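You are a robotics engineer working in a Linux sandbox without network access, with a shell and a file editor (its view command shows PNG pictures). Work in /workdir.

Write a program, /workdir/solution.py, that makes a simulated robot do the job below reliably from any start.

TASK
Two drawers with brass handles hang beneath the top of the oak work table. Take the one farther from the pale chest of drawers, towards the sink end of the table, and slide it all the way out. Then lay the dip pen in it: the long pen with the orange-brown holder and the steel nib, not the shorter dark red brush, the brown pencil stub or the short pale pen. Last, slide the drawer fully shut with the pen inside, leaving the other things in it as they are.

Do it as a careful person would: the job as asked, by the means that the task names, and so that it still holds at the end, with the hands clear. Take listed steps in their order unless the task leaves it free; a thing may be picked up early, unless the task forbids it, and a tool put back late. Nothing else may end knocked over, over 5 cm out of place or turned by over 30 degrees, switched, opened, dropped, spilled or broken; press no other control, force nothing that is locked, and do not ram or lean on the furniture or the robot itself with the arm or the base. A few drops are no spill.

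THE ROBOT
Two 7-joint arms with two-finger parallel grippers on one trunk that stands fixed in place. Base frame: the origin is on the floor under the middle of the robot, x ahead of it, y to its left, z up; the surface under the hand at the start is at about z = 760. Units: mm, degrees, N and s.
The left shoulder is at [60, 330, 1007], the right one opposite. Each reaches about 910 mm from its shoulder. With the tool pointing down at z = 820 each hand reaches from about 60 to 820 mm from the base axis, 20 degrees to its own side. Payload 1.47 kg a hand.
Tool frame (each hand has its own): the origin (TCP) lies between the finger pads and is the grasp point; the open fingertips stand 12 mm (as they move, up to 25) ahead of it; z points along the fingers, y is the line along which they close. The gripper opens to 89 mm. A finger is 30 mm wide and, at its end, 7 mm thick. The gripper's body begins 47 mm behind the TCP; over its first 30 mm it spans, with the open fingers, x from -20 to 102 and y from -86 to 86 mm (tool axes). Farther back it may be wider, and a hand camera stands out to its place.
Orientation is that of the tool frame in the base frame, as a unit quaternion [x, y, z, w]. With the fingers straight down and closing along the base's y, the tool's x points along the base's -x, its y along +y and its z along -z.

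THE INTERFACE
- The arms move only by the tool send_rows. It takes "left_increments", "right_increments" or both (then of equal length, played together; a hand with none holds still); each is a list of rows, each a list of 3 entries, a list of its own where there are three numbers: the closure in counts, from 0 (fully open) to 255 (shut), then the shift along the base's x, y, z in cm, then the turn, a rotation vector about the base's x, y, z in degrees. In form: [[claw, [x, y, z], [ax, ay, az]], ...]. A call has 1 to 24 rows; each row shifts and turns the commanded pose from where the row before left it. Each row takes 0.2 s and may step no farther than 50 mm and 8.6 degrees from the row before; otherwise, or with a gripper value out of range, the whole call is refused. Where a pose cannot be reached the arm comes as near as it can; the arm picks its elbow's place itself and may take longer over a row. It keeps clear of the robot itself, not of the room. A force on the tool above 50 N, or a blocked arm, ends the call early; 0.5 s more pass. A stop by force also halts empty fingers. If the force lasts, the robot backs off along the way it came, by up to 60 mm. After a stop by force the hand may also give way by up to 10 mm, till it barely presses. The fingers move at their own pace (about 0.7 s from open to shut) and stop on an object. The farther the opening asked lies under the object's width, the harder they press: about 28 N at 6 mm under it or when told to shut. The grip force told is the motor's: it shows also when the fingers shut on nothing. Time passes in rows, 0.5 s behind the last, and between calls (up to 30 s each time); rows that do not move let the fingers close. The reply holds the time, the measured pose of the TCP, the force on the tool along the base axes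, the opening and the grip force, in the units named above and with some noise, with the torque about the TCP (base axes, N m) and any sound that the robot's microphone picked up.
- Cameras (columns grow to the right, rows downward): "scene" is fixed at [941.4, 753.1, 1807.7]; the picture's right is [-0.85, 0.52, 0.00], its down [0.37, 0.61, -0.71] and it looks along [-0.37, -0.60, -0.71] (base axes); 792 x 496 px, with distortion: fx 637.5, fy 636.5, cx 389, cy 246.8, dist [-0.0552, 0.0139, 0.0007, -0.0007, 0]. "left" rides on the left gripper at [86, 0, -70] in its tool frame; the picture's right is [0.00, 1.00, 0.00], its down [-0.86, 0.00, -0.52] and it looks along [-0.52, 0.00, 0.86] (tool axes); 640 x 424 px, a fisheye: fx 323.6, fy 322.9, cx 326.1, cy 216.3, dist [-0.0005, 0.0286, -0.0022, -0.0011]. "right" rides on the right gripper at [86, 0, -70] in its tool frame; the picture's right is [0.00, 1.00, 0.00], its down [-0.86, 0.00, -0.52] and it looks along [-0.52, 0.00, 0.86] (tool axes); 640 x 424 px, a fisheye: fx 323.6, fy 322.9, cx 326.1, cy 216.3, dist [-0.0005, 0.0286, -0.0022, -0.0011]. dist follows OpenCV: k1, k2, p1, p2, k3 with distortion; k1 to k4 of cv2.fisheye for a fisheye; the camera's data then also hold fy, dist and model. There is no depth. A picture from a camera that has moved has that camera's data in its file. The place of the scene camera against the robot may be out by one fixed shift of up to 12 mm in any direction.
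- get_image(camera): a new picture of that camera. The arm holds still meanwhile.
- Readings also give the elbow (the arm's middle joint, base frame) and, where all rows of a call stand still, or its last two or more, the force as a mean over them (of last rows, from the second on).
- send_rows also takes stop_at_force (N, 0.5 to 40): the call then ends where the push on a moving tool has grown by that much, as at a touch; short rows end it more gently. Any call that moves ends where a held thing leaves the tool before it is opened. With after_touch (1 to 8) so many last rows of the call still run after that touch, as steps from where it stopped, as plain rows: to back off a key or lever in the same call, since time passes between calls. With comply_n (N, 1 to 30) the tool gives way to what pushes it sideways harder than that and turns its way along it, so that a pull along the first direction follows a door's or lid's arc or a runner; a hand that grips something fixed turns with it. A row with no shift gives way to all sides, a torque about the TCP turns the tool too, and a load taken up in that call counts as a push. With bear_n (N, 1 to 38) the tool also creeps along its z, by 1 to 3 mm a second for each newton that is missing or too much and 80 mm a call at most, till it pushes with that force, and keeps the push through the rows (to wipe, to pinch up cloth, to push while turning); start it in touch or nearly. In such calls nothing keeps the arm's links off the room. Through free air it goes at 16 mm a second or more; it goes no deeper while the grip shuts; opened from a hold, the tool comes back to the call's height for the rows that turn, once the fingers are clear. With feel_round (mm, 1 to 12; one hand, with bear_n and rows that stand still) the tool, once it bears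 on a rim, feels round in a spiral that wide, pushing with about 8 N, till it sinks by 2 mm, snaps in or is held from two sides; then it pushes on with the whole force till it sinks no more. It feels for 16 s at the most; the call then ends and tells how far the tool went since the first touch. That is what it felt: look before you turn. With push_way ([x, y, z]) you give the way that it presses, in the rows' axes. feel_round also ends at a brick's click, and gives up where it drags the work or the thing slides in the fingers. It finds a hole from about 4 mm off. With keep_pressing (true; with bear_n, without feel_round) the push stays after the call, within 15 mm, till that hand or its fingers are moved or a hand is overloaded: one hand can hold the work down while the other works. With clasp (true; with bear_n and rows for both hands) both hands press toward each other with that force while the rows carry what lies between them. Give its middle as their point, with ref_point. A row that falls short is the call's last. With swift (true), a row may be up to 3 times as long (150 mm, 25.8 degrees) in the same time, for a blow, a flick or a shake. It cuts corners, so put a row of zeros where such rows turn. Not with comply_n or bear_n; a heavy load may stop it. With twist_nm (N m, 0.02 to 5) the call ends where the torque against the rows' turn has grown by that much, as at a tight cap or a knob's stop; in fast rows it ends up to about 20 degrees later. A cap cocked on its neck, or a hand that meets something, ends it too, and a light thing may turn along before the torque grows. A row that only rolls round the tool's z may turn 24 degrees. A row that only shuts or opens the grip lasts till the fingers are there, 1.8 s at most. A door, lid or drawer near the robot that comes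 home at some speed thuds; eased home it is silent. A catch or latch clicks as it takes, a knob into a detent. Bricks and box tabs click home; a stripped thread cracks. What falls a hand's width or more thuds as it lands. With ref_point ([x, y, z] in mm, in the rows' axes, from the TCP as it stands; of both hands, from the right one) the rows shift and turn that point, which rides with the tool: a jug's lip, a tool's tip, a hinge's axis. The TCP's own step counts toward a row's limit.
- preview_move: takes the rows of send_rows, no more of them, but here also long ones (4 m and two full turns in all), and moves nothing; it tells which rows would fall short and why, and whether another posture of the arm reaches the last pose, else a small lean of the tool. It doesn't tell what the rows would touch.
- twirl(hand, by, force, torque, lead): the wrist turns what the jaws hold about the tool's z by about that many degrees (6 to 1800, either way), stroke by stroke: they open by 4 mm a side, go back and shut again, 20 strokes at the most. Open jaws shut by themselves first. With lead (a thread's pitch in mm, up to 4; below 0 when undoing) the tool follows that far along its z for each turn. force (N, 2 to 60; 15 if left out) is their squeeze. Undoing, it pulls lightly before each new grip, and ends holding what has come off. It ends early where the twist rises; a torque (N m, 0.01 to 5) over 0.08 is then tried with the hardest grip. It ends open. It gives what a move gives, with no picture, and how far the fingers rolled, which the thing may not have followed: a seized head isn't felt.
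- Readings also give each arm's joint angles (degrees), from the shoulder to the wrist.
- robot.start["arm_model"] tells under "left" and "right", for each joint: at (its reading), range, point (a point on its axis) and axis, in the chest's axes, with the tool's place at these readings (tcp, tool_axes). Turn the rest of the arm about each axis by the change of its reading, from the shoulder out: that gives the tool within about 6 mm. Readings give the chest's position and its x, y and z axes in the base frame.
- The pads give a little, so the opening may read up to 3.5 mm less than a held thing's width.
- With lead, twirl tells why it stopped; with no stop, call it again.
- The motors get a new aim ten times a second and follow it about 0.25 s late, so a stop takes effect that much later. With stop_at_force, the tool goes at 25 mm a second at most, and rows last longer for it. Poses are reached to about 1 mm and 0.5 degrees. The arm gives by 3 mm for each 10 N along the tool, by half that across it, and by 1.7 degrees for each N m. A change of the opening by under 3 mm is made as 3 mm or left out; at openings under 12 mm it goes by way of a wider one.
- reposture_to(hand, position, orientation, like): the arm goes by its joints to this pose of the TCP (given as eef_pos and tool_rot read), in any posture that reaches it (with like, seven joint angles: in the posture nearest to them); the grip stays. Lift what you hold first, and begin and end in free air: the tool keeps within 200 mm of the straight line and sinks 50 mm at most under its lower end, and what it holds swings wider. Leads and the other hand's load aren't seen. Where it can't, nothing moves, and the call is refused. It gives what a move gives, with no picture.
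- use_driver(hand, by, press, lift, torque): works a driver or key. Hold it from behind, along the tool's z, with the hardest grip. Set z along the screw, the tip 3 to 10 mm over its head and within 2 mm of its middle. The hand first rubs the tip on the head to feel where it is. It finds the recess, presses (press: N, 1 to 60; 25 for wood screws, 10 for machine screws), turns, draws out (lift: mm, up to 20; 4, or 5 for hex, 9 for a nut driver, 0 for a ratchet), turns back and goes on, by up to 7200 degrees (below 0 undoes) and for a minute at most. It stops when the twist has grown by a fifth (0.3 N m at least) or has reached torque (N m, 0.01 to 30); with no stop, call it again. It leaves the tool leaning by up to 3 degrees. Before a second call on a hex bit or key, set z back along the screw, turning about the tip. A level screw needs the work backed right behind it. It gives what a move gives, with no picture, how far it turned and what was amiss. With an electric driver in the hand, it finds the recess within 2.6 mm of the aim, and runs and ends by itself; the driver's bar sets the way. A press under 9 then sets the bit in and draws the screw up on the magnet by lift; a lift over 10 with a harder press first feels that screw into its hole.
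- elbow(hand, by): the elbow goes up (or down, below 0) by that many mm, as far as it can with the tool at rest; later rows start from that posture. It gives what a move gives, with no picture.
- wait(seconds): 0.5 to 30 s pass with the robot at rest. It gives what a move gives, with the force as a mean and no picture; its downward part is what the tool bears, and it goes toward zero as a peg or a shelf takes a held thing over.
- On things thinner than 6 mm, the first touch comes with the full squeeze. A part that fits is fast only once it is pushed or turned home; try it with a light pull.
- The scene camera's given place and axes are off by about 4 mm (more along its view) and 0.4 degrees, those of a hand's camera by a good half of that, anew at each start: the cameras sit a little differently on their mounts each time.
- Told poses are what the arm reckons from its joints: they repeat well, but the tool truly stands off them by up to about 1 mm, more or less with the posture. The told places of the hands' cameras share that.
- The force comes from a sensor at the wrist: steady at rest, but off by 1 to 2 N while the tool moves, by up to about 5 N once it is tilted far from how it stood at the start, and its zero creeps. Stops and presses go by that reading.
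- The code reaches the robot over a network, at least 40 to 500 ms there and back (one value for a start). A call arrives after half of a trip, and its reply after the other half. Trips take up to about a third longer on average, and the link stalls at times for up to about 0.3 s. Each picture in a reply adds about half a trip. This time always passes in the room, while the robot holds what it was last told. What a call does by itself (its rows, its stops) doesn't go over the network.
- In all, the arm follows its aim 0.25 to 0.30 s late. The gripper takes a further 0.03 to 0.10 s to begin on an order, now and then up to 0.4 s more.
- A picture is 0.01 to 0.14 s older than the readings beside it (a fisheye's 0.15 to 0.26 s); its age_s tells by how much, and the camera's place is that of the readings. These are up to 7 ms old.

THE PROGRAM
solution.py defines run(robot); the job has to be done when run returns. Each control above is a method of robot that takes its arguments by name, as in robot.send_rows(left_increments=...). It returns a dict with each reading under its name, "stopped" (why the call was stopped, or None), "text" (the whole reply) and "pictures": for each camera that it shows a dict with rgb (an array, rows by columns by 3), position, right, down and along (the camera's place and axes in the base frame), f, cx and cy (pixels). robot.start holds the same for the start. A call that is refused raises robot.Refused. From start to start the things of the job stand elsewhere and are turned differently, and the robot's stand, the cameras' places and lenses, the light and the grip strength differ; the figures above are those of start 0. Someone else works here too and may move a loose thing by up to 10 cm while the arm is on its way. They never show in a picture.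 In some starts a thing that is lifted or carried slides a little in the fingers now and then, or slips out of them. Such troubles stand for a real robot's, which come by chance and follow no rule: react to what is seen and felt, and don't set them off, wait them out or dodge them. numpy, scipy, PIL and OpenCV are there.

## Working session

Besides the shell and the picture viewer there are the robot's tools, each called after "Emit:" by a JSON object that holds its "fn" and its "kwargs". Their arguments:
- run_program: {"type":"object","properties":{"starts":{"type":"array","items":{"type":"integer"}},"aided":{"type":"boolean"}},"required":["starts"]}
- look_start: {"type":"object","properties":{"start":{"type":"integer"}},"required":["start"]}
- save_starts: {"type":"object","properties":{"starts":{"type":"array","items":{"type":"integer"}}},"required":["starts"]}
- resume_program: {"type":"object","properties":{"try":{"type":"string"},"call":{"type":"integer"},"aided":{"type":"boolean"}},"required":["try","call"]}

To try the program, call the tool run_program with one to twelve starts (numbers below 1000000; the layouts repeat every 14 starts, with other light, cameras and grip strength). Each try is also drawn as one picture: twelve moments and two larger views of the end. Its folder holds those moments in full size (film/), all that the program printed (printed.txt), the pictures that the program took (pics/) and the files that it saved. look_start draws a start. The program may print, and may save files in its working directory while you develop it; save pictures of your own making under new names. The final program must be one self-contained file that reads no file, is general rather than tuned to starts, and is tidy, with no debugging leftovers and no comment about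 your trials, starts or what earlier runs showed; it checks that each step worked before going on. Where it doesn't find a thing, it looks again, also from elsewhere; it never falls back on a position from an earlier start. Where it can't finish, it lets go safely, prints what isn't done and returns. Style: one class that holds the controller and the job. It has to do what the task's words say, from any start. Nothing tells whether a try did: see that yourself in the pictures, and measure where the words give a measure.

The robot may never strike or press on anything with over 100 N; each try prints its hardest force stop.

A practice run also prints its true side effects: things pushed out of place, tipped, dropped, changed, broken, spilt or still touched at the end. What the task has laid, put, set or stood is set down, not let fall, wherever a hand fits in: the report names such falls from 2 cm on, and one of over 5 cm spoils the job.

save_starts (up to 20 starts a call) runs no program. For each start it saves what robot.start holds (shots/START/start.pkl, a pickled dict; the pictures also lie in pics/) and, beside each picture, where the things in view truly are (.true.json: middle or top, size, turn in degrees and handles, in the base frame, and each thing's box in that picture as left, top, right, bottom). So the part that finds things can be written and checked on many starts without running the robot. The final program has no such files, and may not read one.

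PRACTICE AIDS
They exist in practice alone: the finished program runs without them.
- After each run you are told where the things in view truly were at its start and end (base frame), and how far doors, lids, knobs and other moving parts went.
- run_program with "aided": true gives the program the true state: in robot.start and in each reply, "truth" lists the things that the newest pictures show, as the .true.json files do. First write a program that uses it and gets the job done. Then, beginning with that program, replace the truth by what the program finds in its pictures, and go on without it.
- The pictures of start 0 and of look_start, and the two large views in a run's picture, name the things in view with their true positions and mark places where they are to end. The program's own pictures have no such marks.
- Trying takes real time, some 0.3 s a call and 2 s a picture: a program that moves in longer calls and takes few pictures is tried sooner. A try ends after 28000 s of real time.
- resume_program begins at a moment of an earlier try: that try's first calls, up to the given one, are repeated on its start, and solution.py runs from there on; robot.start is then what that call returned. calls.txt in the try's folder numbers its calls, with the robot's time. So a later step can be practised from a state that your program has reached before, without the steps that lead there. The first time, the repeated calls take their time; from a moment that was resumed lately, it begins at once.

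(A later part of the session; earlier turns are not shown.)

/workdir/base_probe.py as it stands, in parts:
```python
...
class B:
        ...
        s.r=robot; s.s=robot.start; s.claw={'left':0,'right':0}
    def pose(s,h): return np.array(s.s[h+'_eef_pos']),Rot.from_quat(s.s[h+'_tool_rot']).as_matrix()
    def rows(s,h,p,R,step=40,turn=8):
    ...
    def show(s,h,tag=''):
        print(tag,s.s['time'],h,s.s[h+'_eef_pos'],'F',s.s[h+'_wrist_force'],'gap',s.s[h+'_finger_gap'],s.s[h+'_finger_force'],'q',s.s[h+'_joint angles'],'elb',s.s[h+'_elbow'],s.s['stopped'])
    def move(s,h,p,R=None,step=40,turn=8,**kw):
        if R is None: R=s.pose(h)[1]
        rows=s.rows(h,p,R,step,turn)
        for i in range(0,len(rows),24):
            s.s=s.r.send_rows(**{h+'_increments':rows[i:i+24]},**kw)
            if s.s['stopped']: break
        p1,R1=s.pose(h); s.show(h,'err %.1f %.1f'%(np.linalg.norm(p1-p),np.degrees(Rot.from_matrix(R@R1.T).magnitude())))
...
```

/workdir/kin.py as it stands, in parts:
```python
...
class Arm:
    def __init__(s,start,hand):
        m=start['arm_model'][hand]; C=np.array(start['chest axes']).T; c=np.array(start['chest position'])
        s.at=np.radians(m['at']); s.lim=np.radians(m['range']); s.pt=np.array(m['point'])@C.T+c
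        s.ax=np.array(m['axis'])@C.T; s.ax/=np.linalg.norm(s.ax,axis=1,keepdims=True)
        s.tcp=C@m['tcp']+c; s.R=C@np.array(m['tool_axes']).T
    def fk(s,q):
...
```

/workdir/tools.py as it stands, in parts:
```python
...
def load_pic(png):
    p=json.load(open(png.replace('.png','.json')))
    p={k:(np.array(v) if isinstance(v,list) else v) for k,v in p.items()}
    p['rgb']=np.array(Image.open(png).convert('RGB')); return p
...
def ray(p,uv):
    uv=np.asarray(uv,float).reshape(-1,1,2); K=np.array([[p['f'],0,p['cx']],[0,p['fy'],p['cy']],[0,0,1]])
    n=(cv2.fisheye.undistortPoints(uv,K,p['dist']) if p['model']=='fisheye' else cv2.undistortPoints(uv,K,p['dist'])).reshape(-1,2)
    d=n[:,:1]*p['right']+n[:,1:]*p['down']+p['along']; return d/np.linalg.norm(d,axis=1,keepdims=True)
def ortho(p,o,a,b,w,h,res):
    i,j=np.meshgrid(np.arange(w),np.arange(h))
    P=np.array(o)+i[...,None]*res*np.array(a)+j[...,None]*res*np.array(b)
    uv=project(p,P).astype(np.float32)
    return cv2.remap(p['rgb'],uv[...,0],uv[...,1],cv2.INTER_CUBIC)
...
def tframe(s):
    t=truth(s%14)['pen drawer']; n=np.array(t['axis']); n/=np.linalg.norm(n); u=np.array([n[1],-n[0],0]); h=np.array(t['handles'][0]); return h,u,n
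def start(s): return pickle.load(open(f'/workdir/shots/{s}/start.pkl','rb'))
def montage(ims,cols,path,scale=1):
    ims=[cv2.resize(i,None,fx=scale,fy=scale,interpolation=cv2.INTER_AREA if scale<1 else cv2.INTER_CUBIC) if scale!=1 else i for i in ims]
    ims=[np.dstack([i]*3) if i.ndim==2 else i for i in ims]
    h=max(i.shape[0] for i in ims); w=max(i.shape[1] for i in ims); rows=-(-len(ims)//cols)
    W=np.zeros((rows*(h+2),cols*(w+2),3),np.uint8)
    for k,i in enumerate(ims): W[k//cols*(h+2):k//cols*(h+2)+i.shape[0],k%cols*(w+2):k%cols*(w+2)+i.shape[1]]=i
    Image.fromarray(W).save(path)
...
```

View /workdir/pics/a.png

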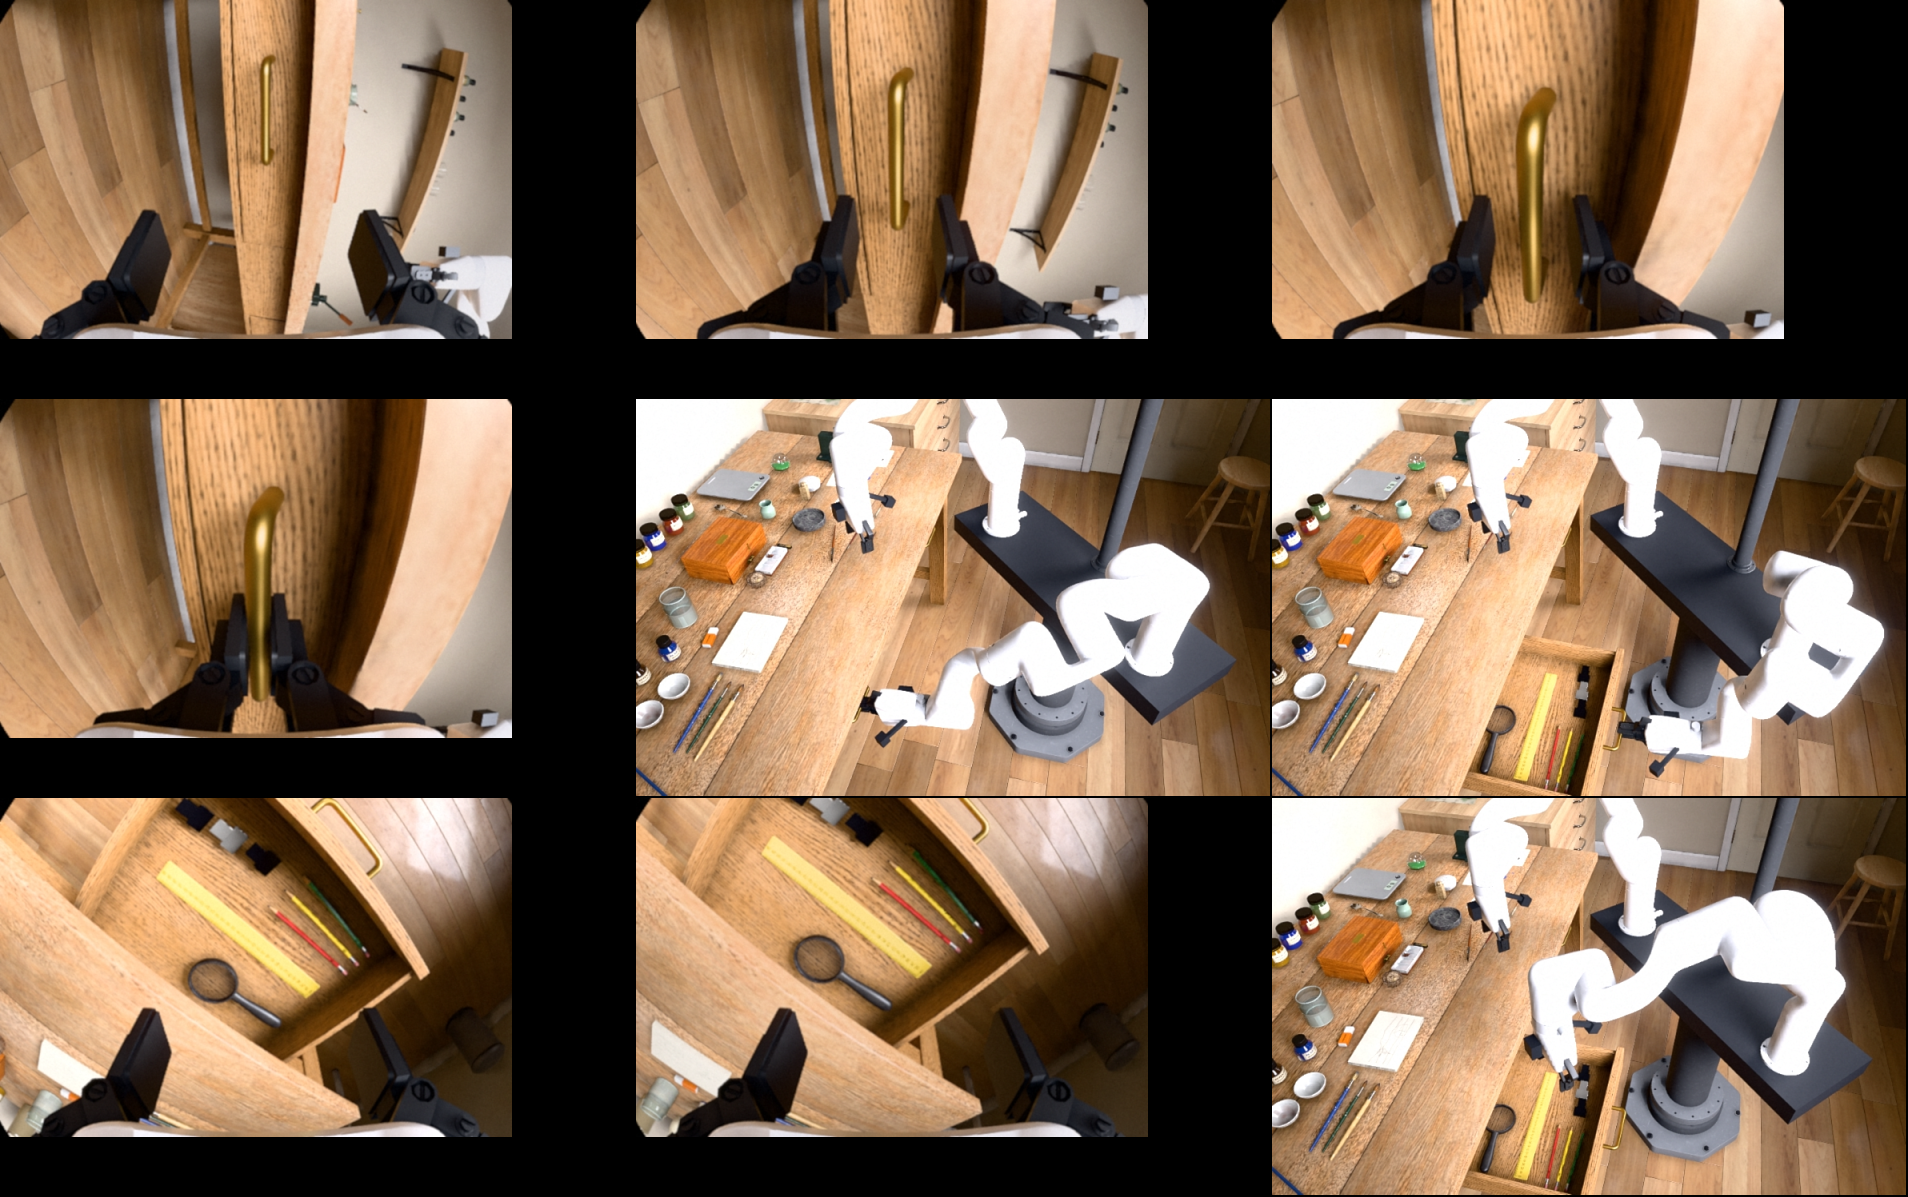

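```bash
cd /workdir; python3 -c "
from tools import *
h,u,n=tframe(0); Z=np.array([0,0,1.])
ims=[]
for f,z in (('030',646),('032',646),('030',722),('032',722)):
    p=load_pic(f'runs/004_start0/pics/{f}_left.png')
    o=h+u*250-n*60; o[2]=z
    im=ortho(p,o,-u,n,750,600,2/3).copy()
    for k in range(-50,350,50): y=int((k+60)*1.5); cv2.line(im,(0,y),(15,y),(255,0,0)); cv2.putText(im,str(k),(16,y+4),0,.4,(255,0,0))
    for k in range(-250,260,50): x=int((250-k)*1.5); cv2.line(im,(x,580),(x,600),(255,0,0)); cv2.putText(im,str(k),(x,578),0,.4,(255,0,0))
    ims.append(im)
montage(ims[:3],3,'pics/a.png',.85)
for nm,c in [('ruler',(682,110)),('mag',(796,95)),('clip',(568,136)),('clip',(503,49)),('pencil',(694,211)),('inside',(668,110))]:
    d=np.array([*c,681])-h; print(nm,round(d@u),round(d@n))
"
```

```text
ruler 10 106
mag 80 15
clip -52 205
clip -160 190
pencil 90 169
inside 0 116
```

View /workdir/pics/a.png

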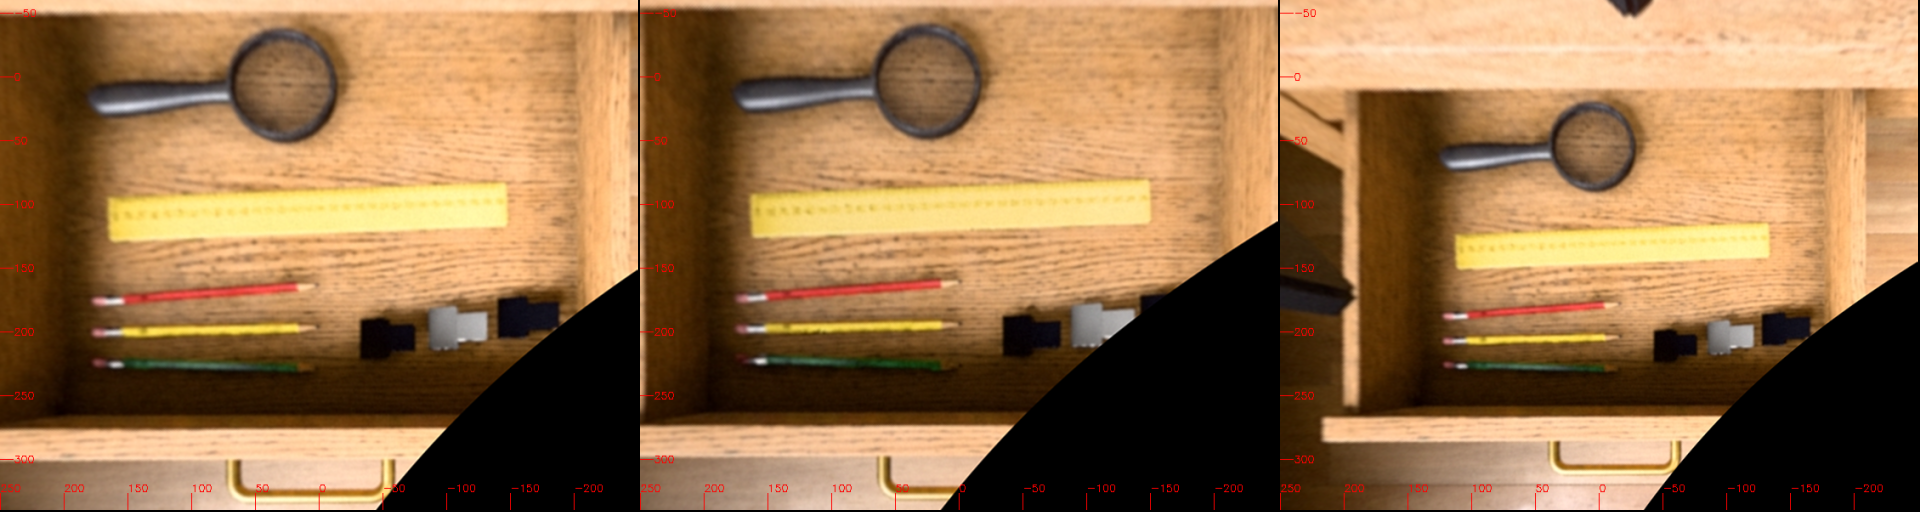

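```bash
cd /workdir; python3 - <<'E'
from tools import *; from kin import *
d=start(0); A=Arm(d,'left')
def sim(q0,q1):
    q0,q1=np.radians(q0),np.radians(q1)
    p0,R0=A.fk(q0)[:2]; p1,R1=A.fk(q1)[:2]; w=Rot.from_matrix(R1@R0.T).as_rotvec(); q=q0
    for t in np.linspace(0,1,60): q,e=A.ik(p0+(p1-p0)*t,Rot.from_rotvec(w*t).as_matrix()@R0,q)
    print(np.degrees(q).round(1),np.degrees(q1),p1.round(1),A.fk(q)[2][3].round(),A.fk(q1)[2][3].round())
sim([36.8,-7.0,-8.2,120.0,-1.1,66.9,-150.9],[144.7,-39.5,-143.5,126.5,-62.3,-15.8,-171.5])
sim([-1.9,73.6,25.1,78.2,132.1,40.8,-86.2],[-32.9,51.5,12.2,133.2,111.8,71.2,-97.3])
sim([-36.8,48.1,8.3,137.8,105.6,74.0,-97.0],[-37.1,1.0,12.3,156.4,104.1,71.7,-67.5])
sim([0.1,26.1,24.1,90.6,-11.4,65.7,-153.3],[-2.1,32.0,22.4,81.4,-12.4,69.1,-158.5])
for s in range(14):
    d=start(s); print(s,d['left_joint angles'],d['right_joint angles'])
# robot platform
d=start(0); p=d['pictures']['scene']
for uv in [(398,143),(655,388),(748,327),(587,208),(640,328)]:
    r=ray(p,uv)[0]; print(uv,(p['position']+r*(740-p['position'][2])/r[2]).round())
E
```

```text
[ 144.2  -39.6 -142.8  126.9  -60.6  -15.6 -173.3] [ 144.7  -39.5 -143.5  126.5  -62.3  -15.8 -171.5] [609.2 168.8 812.1] [ 256.  432. 1206.] [ 257.  431. 1206.]
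[-34.5  51.8  13.5 133.1 111.3  70.1 -97.7] [-32.9  51.5  12.2 133.2 111.8  71.2 -97.3] [510.9 265.2 684.7] [ 283.  468. 1148.] [ 285.  463. 1149.]
[-37.9   1.   13.1 156.4 104.1  71.7 -67.5] [-37.1   1.   12.3 156.4 104.1  71.7 -67.5] [477.8 297.9 895.2] [ 112.  355. 1299.] [ 112.  355. 1299.]
[  -2.    32.    22.3   81.4  -12.3   69.1 -158.5] [  -2.1   32.    22.4   81.4  -12.4   69.1 -158.5] [655.8 176.4 931.2] [ 257.  317. 1230.] [ 257.  317. 1230.]
0 [36.8, -7.0, -8.2, 120.0, -1.1, 66.9, -150.9] [-52.7, 31.2, 73.4, 101.9, -31.6, 71.3, -150.8]
1 [-12.8, 14.7, 24.9, 102.5, -6.8, 64.3, -165.6] [65.4, -25.7, -37.4, 123.5, -15.6, 77.8, -145.8]
2 [37.5, -8.1, -9.2, 119.3, -1.4, 68.7, -151.1] [98.6, -30.0, -65.5, 120.3, -28.1, 75.1, -135.9]
3 [28.2, 12.4, 14.4, 100.6, -3.3, 67.5, -136.5] [-73.0, -32.7, 52.5, 118.8, 25.5, 83.3, 151.4]
4 [8.7, 0.9, 8.4, 116.1, -0.2, 63.0, -162.8] [87.3, -37.1, -68.7, 119.6, -35.0, 78.2, -148.6]
5 [-9.8, 20.4, 27.9, 92.5, -10.1, 69.5, -159.9] [-76.2, -23.7, 68.3, 127.6, 24.7, 63.8, 158.9]
6 [48.5, -12.2, -21.9, 125.1, -4.9, 66.2, -150.9] [87.2, -42.8, -57.1, 126.2, -35.1, 82.2, -136.0]
7 [20.3, 13.3, 18.4, 90.1, -4.3, 77.3, -140.9] [72.2, -41.2, -53.0, 126.4, -32.2, 82.6, -148.3]
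8 [30.4, 12.1, 12.0, 99.5, -2.7, 68.7, -136.9] [-63.8, -18.9, 30.1, 118.9, 9.5, 77.6, 142.8]
9 [73.4, -21.7, -44.1, 124.7, -15.7, 72.0, -143.5] [-60.3, 27.0, 85.8, 112.5, -29.2, 68.1, -143.4]
10 [-3.1, 5.9, 19.7, 111.5, -2.2, 62.9, -162.5] [-51.4, 32.5, 71.6, 96.5, -31.9, 74.8, -153.6]
11 [24.7, -4.6, 5.4, 114.9, 0.4, 69.6, -150.1] [94.0, -35.4, -66.2, 125.7, -33.6, 73.3, -136.8]
12 [73.0, -22.6, -43.0, 122.5, -15.8, 75.0, -143.5] [64.4, -31.1, -37.9, 127.9, -18.9, 78.3, -145.3]
13 [-10.7, 24.8, 27.9, 89.4, -12.1, 68.9, -160.5] [73.2, -35.2, -64.4, 128.2, -33.2, 71.9, -154.8]
(398, 143) [ 150. -494.  740.]
(655, 388) [147. 451. 740.]
(748, 327) [-140.  452.  740.]
(587, 208) [-112.  -10.  740.]
(640, 328) [ 61. 330. 740.]
```

```bash
cd /workdir; python3 - <<'E'
from tools import *; from kin import *
ims=[]
for s,hand,plane in [(11,'left','xz'),(9,'left','xz'),(8,'right','yz'),(3,'right','yz')]:
    d=start(s); p=d['pictures']['scene']; t=np.array(d[hand+'_eef_pos']); R=Rot.from_quat(d[hand+'_tool_rot']).as_matrix()
    a=R[:,0] if plane=='xz' else R[:,1]
    im=ortho(p,t-a*150-R[:,2]*330,a,R[:,2],450,600,2/3).copy()
    for k in range(-300,60,50): y=int((k+330)*1.5); cv2.line(im,(0,y),(450,y),(255,0,0)); cv2.putText(im,str(k),(0,y-2),0,.4,(255,0,0))
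    for k in range(-100,150,50): x=int((150+k)*1.5); cv2.line(im,(x,0),(x,600),(255,0,0)); cv2.putText(im,str(k),(x,590),0,.4,(255,0,0))
    ims.append(im); print(s,(R.T@(p['position']-t)).round())
montage(ims,4,'pics/a.png',.9)
E
```

```text
11 [ -91.  600. -338.]
9 [-278.  530. -345.]
8 [-546.  326. -492.]
3 [ 528. -128. -533.]
```

View /workdir/pics/a.png

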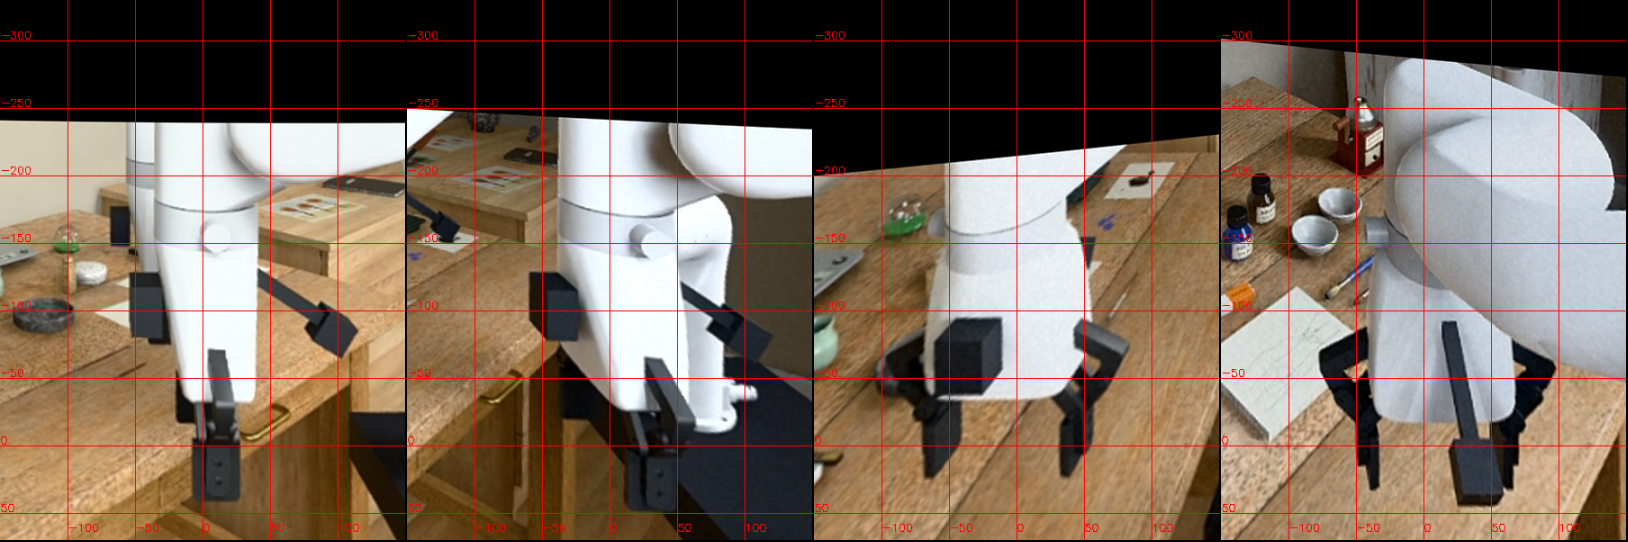

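```bash
mkdir -p /workdir/src; cd /workdir/src; cat > 00_head.py <<'E'
"""Open the work table's drawer at the sink end, lay the dip pen in it and shut it again.

Lengths are in mm. Places are kept in the base frame; the table frame has its first axis along
the table's front edge towards the sink end, its second out of the table and its third up.
"""
import itertools

import cv2
import numpy as np
from scipy import ndimage
from scipy.spatial.transform import Rotation

HANDS = ("left", "right")
UP = np.array([0.0, 0.0, 1.0])

# The furniture. Whatever a grasp depends on is measured again, by eye or by touch.
TABLE_TOP = 760.0
BAR_HEIGHT, BAR_LENGTH, BAR_INSET = 681.0, 110.0, 10.0
DRAWER_TRAVEL, DRAWER_FLOOR, DRAWER_RIM = 320.0, 646.0, 722.0
DRAWER_INNER, DRAWER_OUTER, DRAWER_FRONT = 188.0, 218.0, 54.0

# The gripper.
FULL_GAP, FINGERTIP = 89.0, 25.0


class PenIntoDrawer:
    """The controller and the job. A step that cannot be done raises RuntimeError."""

    def __init__(self, robot):
        self.robot = robot
        self.now = robot.start
        self.claw = dict.fromkeys(HANDS, 0)
        self.arms = {hand: self.arm_model(hand) for hand in HANDS}
        self.random = np.random.default_rng(0)
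        self.origin = np.zeros(3)
        self.axes = np.eye(3)
        self.pulled = 0.0

E
cat > 10_control.py <<'E'
    # ------------------------------------------------------------------ frames and readings

    def to_table(self, points):
        return (np.asarray(points) - self.origin) @ self.axes

    def to_base(self, points):
        return np.asarray(points, float) @ self.axes.T + self.origin

    @staticmethod
    def turn(axis, degrees):
        return Rotation.from_rotvec(np.radians(degrees) * np.asarray(axis)).as_matrix()

    @staticmethod
    def tool_frame(fingers, camera_side):
        """Tool axes with z along `fingers` and x as near to `camera_side` as can be."""
        z = fingers / np.linalg.norm(fingers)
        y = np.cross(z, camera_side)
        y /= np.linalg.norm(y)
        return np.column_stack([np.cross(y, z), y, z])

    def position(self, hand):
        return np.array(self.now[hand + "_eef_pos"])

    def rotation(self, hand):
        return Rotation.from_quat(self.now[hand + "_tool_rot"]).as_matrix()

    def joints(self, hand):
        return np.radians(self.now[hand + "_joint angles"])

    def gap(self, hand):
        return self.now[hand + "_finger_gap"]

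    def force(self, hand):
        return np.array(self.now[hand + "_wrist_force"])

    # ------------------------------------------------------------------ straight moves

    def send(self, hand, rows, **options):
        """Play rows; tell whether all of them ran."""
        for first in range(0, len(rows), 24):
            self.now = self.robot.send_rows(**{hand + "_increments": rows[first:first + 24]}, **options)
            if self.now["stopped"]:
                return False
        return True

    def rows(self, hand, shift, turn=np.eye(3), step=30.0, angle=7.0):
        spin = Rotation.from_matrix(turn).as_rotvec(degrees=True)
        count = int(np.ceil(max(np.linalg.norm(shift) / step, np.linalg.norm(spin) / angle, 1)))
        return [[self.claw[hand], (np.asarray(shift) / 10 / count).tolist(), (spin / count).tolist()]] * count

    def shift(self, hand, shift, step=30.0, **options):
        return self.send(hand, self.rows(hand, shift, step=step), **options)

    def move(self, hand, position, rotation, step=30.0, **options):
        """Go straight to a pose; tell whether the tool got there."""
        rows = self.rows(hand, position - self.position(hand), rotation @ self.rotation(hand).T, step)
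        ran = self.send(hand, rows, **options)
        askew = Rotation.from_matrix(rotation @ self.rotation(hand).T).magnitude()
        return ran and np.linalg.norm(position - self.position(hand)) < 5 and askew < np.radians(2.5)

    def rest(self, hand, count=3, **options):
        return self.send(hand, self.rows(hand, np.zeros(3)) * count, **options)

    def grip(self, hand, gap, **options):
        self.claw[hand] = int(round(255 * (1 - gap / FULL_GAP)))
        self.rest(hand, 6 if options else 1, **options)

    # ------------------------------------------------------------------ kinematics

    def arm_model(self, hand):
        model = self.now["arm_model"][hand]
        chest, place = np.array(self.now["chest axes"]).T, np.array(self.now["chest position"])
        axis = np.array(model["axis"]) @ chest.T
        return {"at": np.radians(model["at"]), "range": np.radians(model["range"]).T,
                "point": np.array(model["point"]) @ chest.T + place,
                "axis": axis / np.linalg.norm(axis, axis=1, keepdims=True),
                "tcp": chest @ model["tcp"] + place, "tool": chest @ np.array(model["tool_axes"]).T}

    def chain(self, hand, q):
        """Tool position and axes, and each joint's point and axis, for many postures at once."""
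        arm = self.arms[hand]
        turned, moved = np.tile(np.eye(3), (len(q), 1, 1)), np.zeros((len(q), 3))
        points, axes = [], []
        for angle, point, axis in zip((q - arm["at"]).T, arm["point"], arm["axis"]):
            points.append(turned @ point + moved)
            axes.append(turned @ axis)
            turned = turned @ Rotation.from_rotvec(np.outer(angle, axis)).as_matrix()
            moved = points[-1] - turned @ point
        return turned @ arm["tcp"] + moved, turned @ arm["tool"], np.stack(points, 1), np.stack(axes, 1)

    def solve(self, hand, q, position, rotation, rounds):
        """Least joint motion towards the poses, as the robot makes it; also the error left."""
        low, high = self.arms[hand]["range"]
        for _ in range(rounds):
            tcp, tool, points, axes = self.chain(hand, q)
            twist = Rotation.from_matrix(rotation @ tool.transpose(0, 2, 1)).as_rotvec()
            error = np.hstack([position - tcp, 200 * twist])
            jacobian = np.concatenate([np.cross(axes, tcp[:, None] - points), 200 * axes], 2)
            gram = jacobian.transpose(0, 2, 1) @ jacobian + 50 * np.eye(6)
            step = (jacobian @ np.linalg.solve(gram, error[..., None]))[..., 0]
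            q = np.clip(q + step / np.maximum(1, np.abs(step).max(1, keepdims=True) / 0.4), low, high)
        return q, np.linalg.norm(error, axis=1)

    def spheres(self, hand, q):
        """Centres and radii that cover the arm: the first 4 the upper arm, the last 7 the hand."""
        tcp, tool, points, _ = self.chain(hand, q)
        shoulder, upper, elbow, wrist = (points[:, i] for i in (1, 2, 3, 4))
        links = [shoulder - 170 * UP, shoulder, (shoulder + upper) / 2, upper]
        links += [elbow + (wrist - elbow) * part for part in (0, 0.25, 0.5, 0.75, 1)]
        on_tool = np.array([[0, 0, -245], [0, 0, -170], [0, 0, -105], [92, 0, -85], [-35, 0, -105],
                            [0, 45, -50], [0, -45, -50], [0, 32, 0], [0, -32, 0]])
        radii = np.array([65, 75, 65, 65, 75, 70, 65, 60, 65, 52, 50, 55, 32, 35, 42, 42, 28, 28])
        return np.concatenate([np.stack(links, 1), tcp[:, None] + on_tool @ tool.transpose(0, 2, 1)], 1), radii

    @staticmethod
    def box_distance(points, low, high):
        outside = np.maximum(np.subtract(low, points), np.subtract(points, high))
        return np.linalg.norm(np.maximum(outside, 0), axis=-1) + np.minimum(outside.max(-1), 0)

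    def clearance(self, hand, q, at_work=False):
        """Room between the arm and all else. A hand at work may come near the table and the drawer."""
        centres, radii = self.spheres(hand, q)
        local = self.to_table(centres)
        room = self.box_distance(local, [-3000, -3000, 0], [3000, 0, TABLE_TOP + 60])
        room = np.minimum(room, self.box_distance(local, [-3000, -3000, 0], [3000, -380, TABLE_TOP + 150]))
        if self.pulled:
            drawer = [-DRAWER_OUTER, -100, 600], [DRAWER_OUTER, self.pulled, DRAWER_RIM]
            room = np.minimum(room, self.box_distance(local, *drawer))
        if at_work:
            room[:, -7:] = np.inf
        for low, high in (([-150, -455, 670], [150, 455, 740]), ([-110, -110, 0], [110, 110, 700]),
                          ([-160, -50, 700], [-60, 50, 1900])):
            room[:, 2:] = np.minimum(room[:, 2:], self.box_distance(centres[:, 2:], low, high))
        other = HANDS[hand == "left"]
        others = self.spheres(other, self.joints(other)[None])[0]
        between = np.linalg.norm(centres[:, :, None] - others[:, None], axis=3) - radii
        room = np.minimum(room, between.min(2))
        own = np.linalg.norm(centres[:, 8:, None] - centres[:, None, :3], axis=3) - radii[:3]
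        room[:, 8:] = np.minimum(room[:, 8:], own.min(2))
        return (room - radii)[:, 2:].min(1)

    def strain(self, hand, q, at_work):
        """A cost for postures near a joint's end, full stretch or an obstacle; infinite when too near."""
        low, high = self.arms[hand]["range"]
        spare = np.degrees(np.minimum(q - low, high - q).min(1))
        bend, room = np.degrees(q[:, 3]), self.clearance(hand, q, at_work)
        cost = np.maximum(30 - spare, 0) / 8 + np.maximum(55 - bend, 0) / 8 + np.maximum(60 - room, 0) / 20
        return np.where((spare < 6) | (bend < 33) | (room < 10), np.inf, cost)

    def trace(self, hand, q, paths):
        """Cost of following each path of poses in straight moves from its posture in q."""
        positions = np.array([[pose[0] for pose in path] for path in paths])
        rotations = np.array([[pose[1] for pose in path] for path in paths])
        worst, travel = np.zeros(len(q)), np.zeros(len(q))
        for leg in range(positions.shape[1] - 1):
            shift = positions[:, leg + 1] - positions[:, leg]
            spin = Rotation.from_matrix(rotations[:, leg + 1] @ rotations[:, leg].transpose(0, 2, 1)).as_rotvec()
            count = int(max(np.linalg.norm(shift, axis=1).max() / 60, np.linalg.norm(spin, axis=1).max() / 0.3)) + 1
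            for part in np.arange(1, count + 1) / count:
                rotation = Rotation.from_rotvec(spin * part).as_matrix() @ rotations[:, leg]
                reached, error = self.solve(hand, q, positions[:, leg] + shift * part, rotation, 5)
                jump = np.abs(reached - q).max(1)
                worst = np.maximum(worst, np.where((error > 2) | (jump > 0.8), np.inf, self.strain(hand, reached, True)))
                travel, q = travel + jump, reached
        return worst + 0.2 * travel

    def postures(self, hand, paths, seeds=8):
        """For each path of poses the best posture to begin it in, and its cost."""
        q = self.random.uniform(np.radians([-80, 10, -60, 50, -150, 0, -170]),
                                np.radians([80, 70, 60, 130, 150, 100, 170]), (len(paths) * seeds, 7))
        q[::seeds] = self.joints(hand)
        q[1::seeds, :6] = np.radians([0, 25, 0, 100, 0, 60])
        tries = [path for path in paths for _ in range(seeds)]
        q, error = self.solve(hand, q, np.array([p[0][0] for p in tries]), np.array([p[0][1] for p in tries]), 30)
        cost = np.where(error > 1, np.inf, self.strain(hand, q, False))
        cost += 0.3 * np.abs(q - self.joints(hand)).max(1) + np.maximum(1200 - self.chain(hand, q)[2][:, 3, 2], 0) / 200
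        alive = np.flatnonzero(np.isfinite(cost))
        if len(alive):
            cost[alive] += self.trace(hand, q[alive], [tries[i] for i in alive])
        best = cost.reshape(-1, seeds).argmin(1) + seeds * np.arange(len(paths))
        return q[best], cost[best]

    # ------------------------------------------------------------------ moves through free air

    def route(self, hand, goal):
        """Postures that lead to the goal clear of everything, the shortest route first."""
        start = self.joints(hand)
        low, high = self.arms[hand]["range"]
        spread = self.random.uniform(0.1, 0.9, (400, 1)) * self.random.normal(size=(400, 7))
        vias = np.clip((start + goal) / 2 + spread, low + 0.1, high - 0.1)
        vias[0] = (start + goal) / 2
        part = np.linspace(0, 1, 14)[:, None, None]
        swept = np.concatenate([start + (vias - start) * part, vias + (goal - vias) * part])
        room = self.clearance(hand, swept.reshape(-1, 7)).reshape(swept.shape[:2])
        ends = min(room[0, 0], room[-1, 0])
        length = np.linalg.norm(vias - start, axis=1) + np.linalg.norm(goal - vias, axis=1)
        cost = length + np.maximum(min(50, ends) - room.min(0), 0) / 10
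        return [vias[i] for i in np.argsort(cost) if room[:, i].min() > min(20, ends - 3)][:5]

    def repose(self, hand, goal):
        """Go by the joints, in pieces short enough that the tool keeps near its planned way."""
        start = self.joints(hand)
        count = int(np.abs(goal - start).max() / 1.2) + 1
        for q in np.linspace(start, goal, count + 1)[1:]:
            tcp, tool = self.chain(hand, q[None])[:2]
            self.now = self.robot.reposture_to(hand=hand, position=tcp[0].tolist(), like=np.degrees(q).tolist(),
                                               orientation=Rotation.from_matrix(tool[0]).as_quat().tolist())
            if self.now["stopped"] or np.abs(self.joints(hand) - q).max() > 0.3:
                return False
        return True

    def go(self, hand, goal):
        """Take up a posture; tell whether the arm got there."""
        for attempt in range(4):
            vias = self.route(hand, goal)
            try:
                if len(vias) > attempt and self.repose(hand, vias[attempt]) and self.repose(hand, goal):
                    return True
            except self.robot.Refused:
                continue
        return False

    def go_to_best(self, choices):
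        """Go to the start of the cheapest of the (hand, path, penalty) choices and return that choice."""
        ranked = []
        for hand in HANDS:
            mine = [choice for choice in choices if choice[0] == hand]
            if mine:
                postures, costs = self.postures(hand, [choice[1] for choice in mine])
                ranked += [(cost + choice[2], q, choice) for cost, q, choice in zip(costs, postures, mine)]
        for cost, q, choice in sorted(ranked, key=lambda entry: entry[0])[:4]:
            if np.isfinite(cost) and self.go(choice[0], q):
                return choice
        return None

    def park(self, hand):
        """Put a hand out of the other's way, beside its own shoulder."""
        side = 1 if hand == "left" else -1
        choices = [(hand, [(np.array([x, side * y, 1050.0]), self.tool_frame(-UP, self.turn(UP, yaw)[:, 0]))], cost)
                   for x, y, cost in ((340, 480, 0), (400, 400, 2)) for yaw in (90, 180, 270)]
        if not self.go_to_best(choices):
            raise RuntimeError(f"the {hand} arm finds no way to its resting place")

E
cat > 20_vision.py <<'E'
    # ------------------------------------------------------------------ pictures

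    @staticmethod
    def project(picture, points):
        """Pixels of points in a hand's fisheye picture; far outside it for points out of view."""
        rays = (points - picture["position"]) @ np.column_stack([picture[k] for k in ("right", "down", "along")])
        off_axis = np.hypot(rays[..., 0], rays[..., 1]) + 1e-9
        angle = np.arctan2(off_axis, rays[..., 2])
        scale = np.minimum(angle, 1.5) * np.polyval([*picture["dist"][::-1], 1], np.minimum(angle, 1.5) ** 2) / off_axis
        return rays[..., :2] * scale[..., None] * [picture["f"], picture["fy"]] + [picture["cx"], picture["cy"]]

    def masked(self, hand, picture):
        """The picture with a mask of the pixels that show the room and not the hand itself."""
        height, width = picture["rgb"].shape[:2]
        mask = np.zeros((height, width), np.uint8)
        cv2.circle(mask, (int(picture["cx"]), int(picture["cy"])), int(1.08 * picture["f"]), 1, -1)
        half = self.gap(hand) / 2
        parts = [((-20, 20), (-55, 55), (-70, -45))]
        for side in (-1, 1):
            parts.append(((-17, 17), (side * (half - 2), side * (half + 12)), (-35, FINGERTIP + 2 - half ** 2 / 170)))
            parts.append(((-17, 17), (side * (half - 8), side * (half + 30)), (-60, -10 - half ** 2 / 170)))
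        for part in parts:
            corners = self.position(hand) + np.array(list(itertools.product(*part))) @ self.rotation(hand).T
            cv2.fillConvexPoly(mask, cv2.convexHull(self.project(picture, corners).astype(np.int32)), 0)
        return dict(picture, mask=cv2.erode(mask, np.ones((13, 13), np.uint8)))

    def look(self, hand):
        self.rest(hand, 1)
        return self.masked(hand, self.robot.get_image(camera=hand)["pictures"][hand])

    def rectify(self, picture, corner, across, down, shape):
        """The picture as it lies on a plane, sampled in steps of `across` and `down`; and where it is valid."""
        rows, columns = np.indices(shape)
        pixels = self.project(picture, corner + columns[..., None] * across + rows[..., None] * down).astype(np.float32)
        colour = cv2.remap(picture["rgb"].astype(np.float32), pixels, None, cv2.INTER_LINEAR, None, cv2.BORDER_REPLICATE)
        return colour, cv2.remap(picture["mask"], pixels, None, cv2.INTER_NEAREST) > 0

    def from_above(self, picture, corner, shape, step):
        """A level view whose columns and rows follow the table's first two axes from `corner` (table frame)."""
        return self.rectify(picture, self.to_base(corner), self.axes[:, 0] * step, self.axes[:, 1] * step, shape)

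    @staticmethod
    def grain(colour, fine, coarse):
        grey = np.log(colour.mean(2) + 8)
        return cv2.GaussianBlur(grey, (0, 0), fine) - cv2.GaussianBlur(grey, (0, 0), coarse)

    @staticmethod
    def likeness(first, second, window):
        """Normalised correlation of two grain pictures in a sliding window."""
        both, one, two = (cv2.blur(a * b, window) for a, b in ((first, second), (first, first), (second, second)))
        return both / np.sqrt((np.abs(one) + 1e-5) * (np.abs(two) + 1e-5))

    # ------------------------------------------------------------------ finding the table

    def plank_direction(self, pictures):
        """The level direction that most lines follow: that of the table's planks and front edge."""
        places, slopes = [], []
        for picture in pictures:
            corner = np.array([*picture["position"][:2] - 500, TABLE_TOP])
            colour, valid = self.rectify(picture, corner, np.array([2.0, 0, 0]), np.array([0, 2.0, 0]), (500, 500))
            grey = cv2.GaussianBlur(np.log(colour.mean(2) + 8), (0, 0), 1.0)
            rows, columns = np.nonzero(ndimage.binary_erosion(valid, iterations=4))
            slope = np.column_stack([cv2.Sobel(grey, -1, *order)[rows, columns] for order in ((1, 0), (0, 1))])
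            places.append(np.column_stack([columns, rows]))
            slopes.append(slope / (np.linalg.norm(slope, axis=1, keepdims=True) + 0.3))

        def straightness(degrees):
            normal = self.turn(UP, degrees)[:2, 1]
            return sum((np.bincount((place @ normal + 800).astype(int), slope @ normal) ** 2).sum()
                       for place, slope in zip(places, slopes))

        rough = max(np.arange(0.25, 180, 1.0), key=straightness)
        return self.turn(UP, max(rough + np.arange(-1, 1, 0.07), key=straightness))[:, 0]

E
cd ..; cat > build.sh <<'E'
#!/bin/bash
cd /workdir; cat src/[0-8]*.py > core.py; cat core.py src/${1:-9_run.txt} > ${2:-solution.py}
E
chmod +x build.sh; printf '\ndef run(robot):\n    PenIntoDrawer(robot).do_job()\n' > src/9_run.txt; ./build.sh 9_run.txt /dev/null
cat >> tools.py <<'E'
class Fake:
    Refused=ValueError
    def __init__(s,d): s.start=d
def job(s,known=True):
    import core
    J=core.PenIntoDrawer(Fake(start(s)))
    if known:
        h,u,n=tframe(s); J.axes=np.column_stack([u,n,[0,0,1]]); J.origin=(h+10*n)*[1,1,0]
    return J
E
python3 - <<'E'
from tools import *; import time
ims=[]
for s in range(20):
    J=job(s); t=time.time(); P=[J.masked(h,J.now['pictures'][h]) for h in ('left','right')]
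    d=J.plank_direction(P); print(s,round(np.degrees(np.arctan2(d[1],d[0])),2),round(time.time()-t,1),end=' | ')
    if s<4: ims.append((P[0]['rgb']*(0.5+0.5*P[0]['mask'][...,None])+40*(1-P[0]['mask'][...,None])).astype(np.uint8))
from scipy.spatial.transform import Rotation as Rot
for f,g,pos in (('006',37,[701.4, 76.2, 695.5]),('010',9.6,[744.3, 33.5, 682.9])):
    p=load_pic(f'runs/004_start0/pics/{f}_left.png'); J=job(0); J.now=dict(J.now,left_eef_pos=pos,left_finger_gap=g,left_tool_rot=[0.714, 0.296, 0.241, 0.586]); p=J.masked('left',p)
    ims.append((p['rgb']*(0.5+0.5*p['mask'][...,None])+40*(1-p['mask'][...,None])).astype(np.uint8))
montage(ims,3,'pics/a.png',.6)
E
```

```text
0 45.02 1.0 | 1 45.02 0.6 | 2 45.02 0.6 | 3 45.02 0.7 | 4 45.02 0.7 | 5 45.02 0.6 | 6 45.02 0.6 | 7 45.02 0.7 | 8 -0.05 0.7 | 9 45.02 0.6 | 10 45.02 0.6 | 11 45.02 0.6 | 12 45.02 0.8 | 13 45.02 0.6 | 14 45.02 0.6 | 15 45.02 0.6 | 16 45.51 0.6 | 17 45.02 0.5 | 18 45.02 0.6 | 19 44.95 0.6 | 
```

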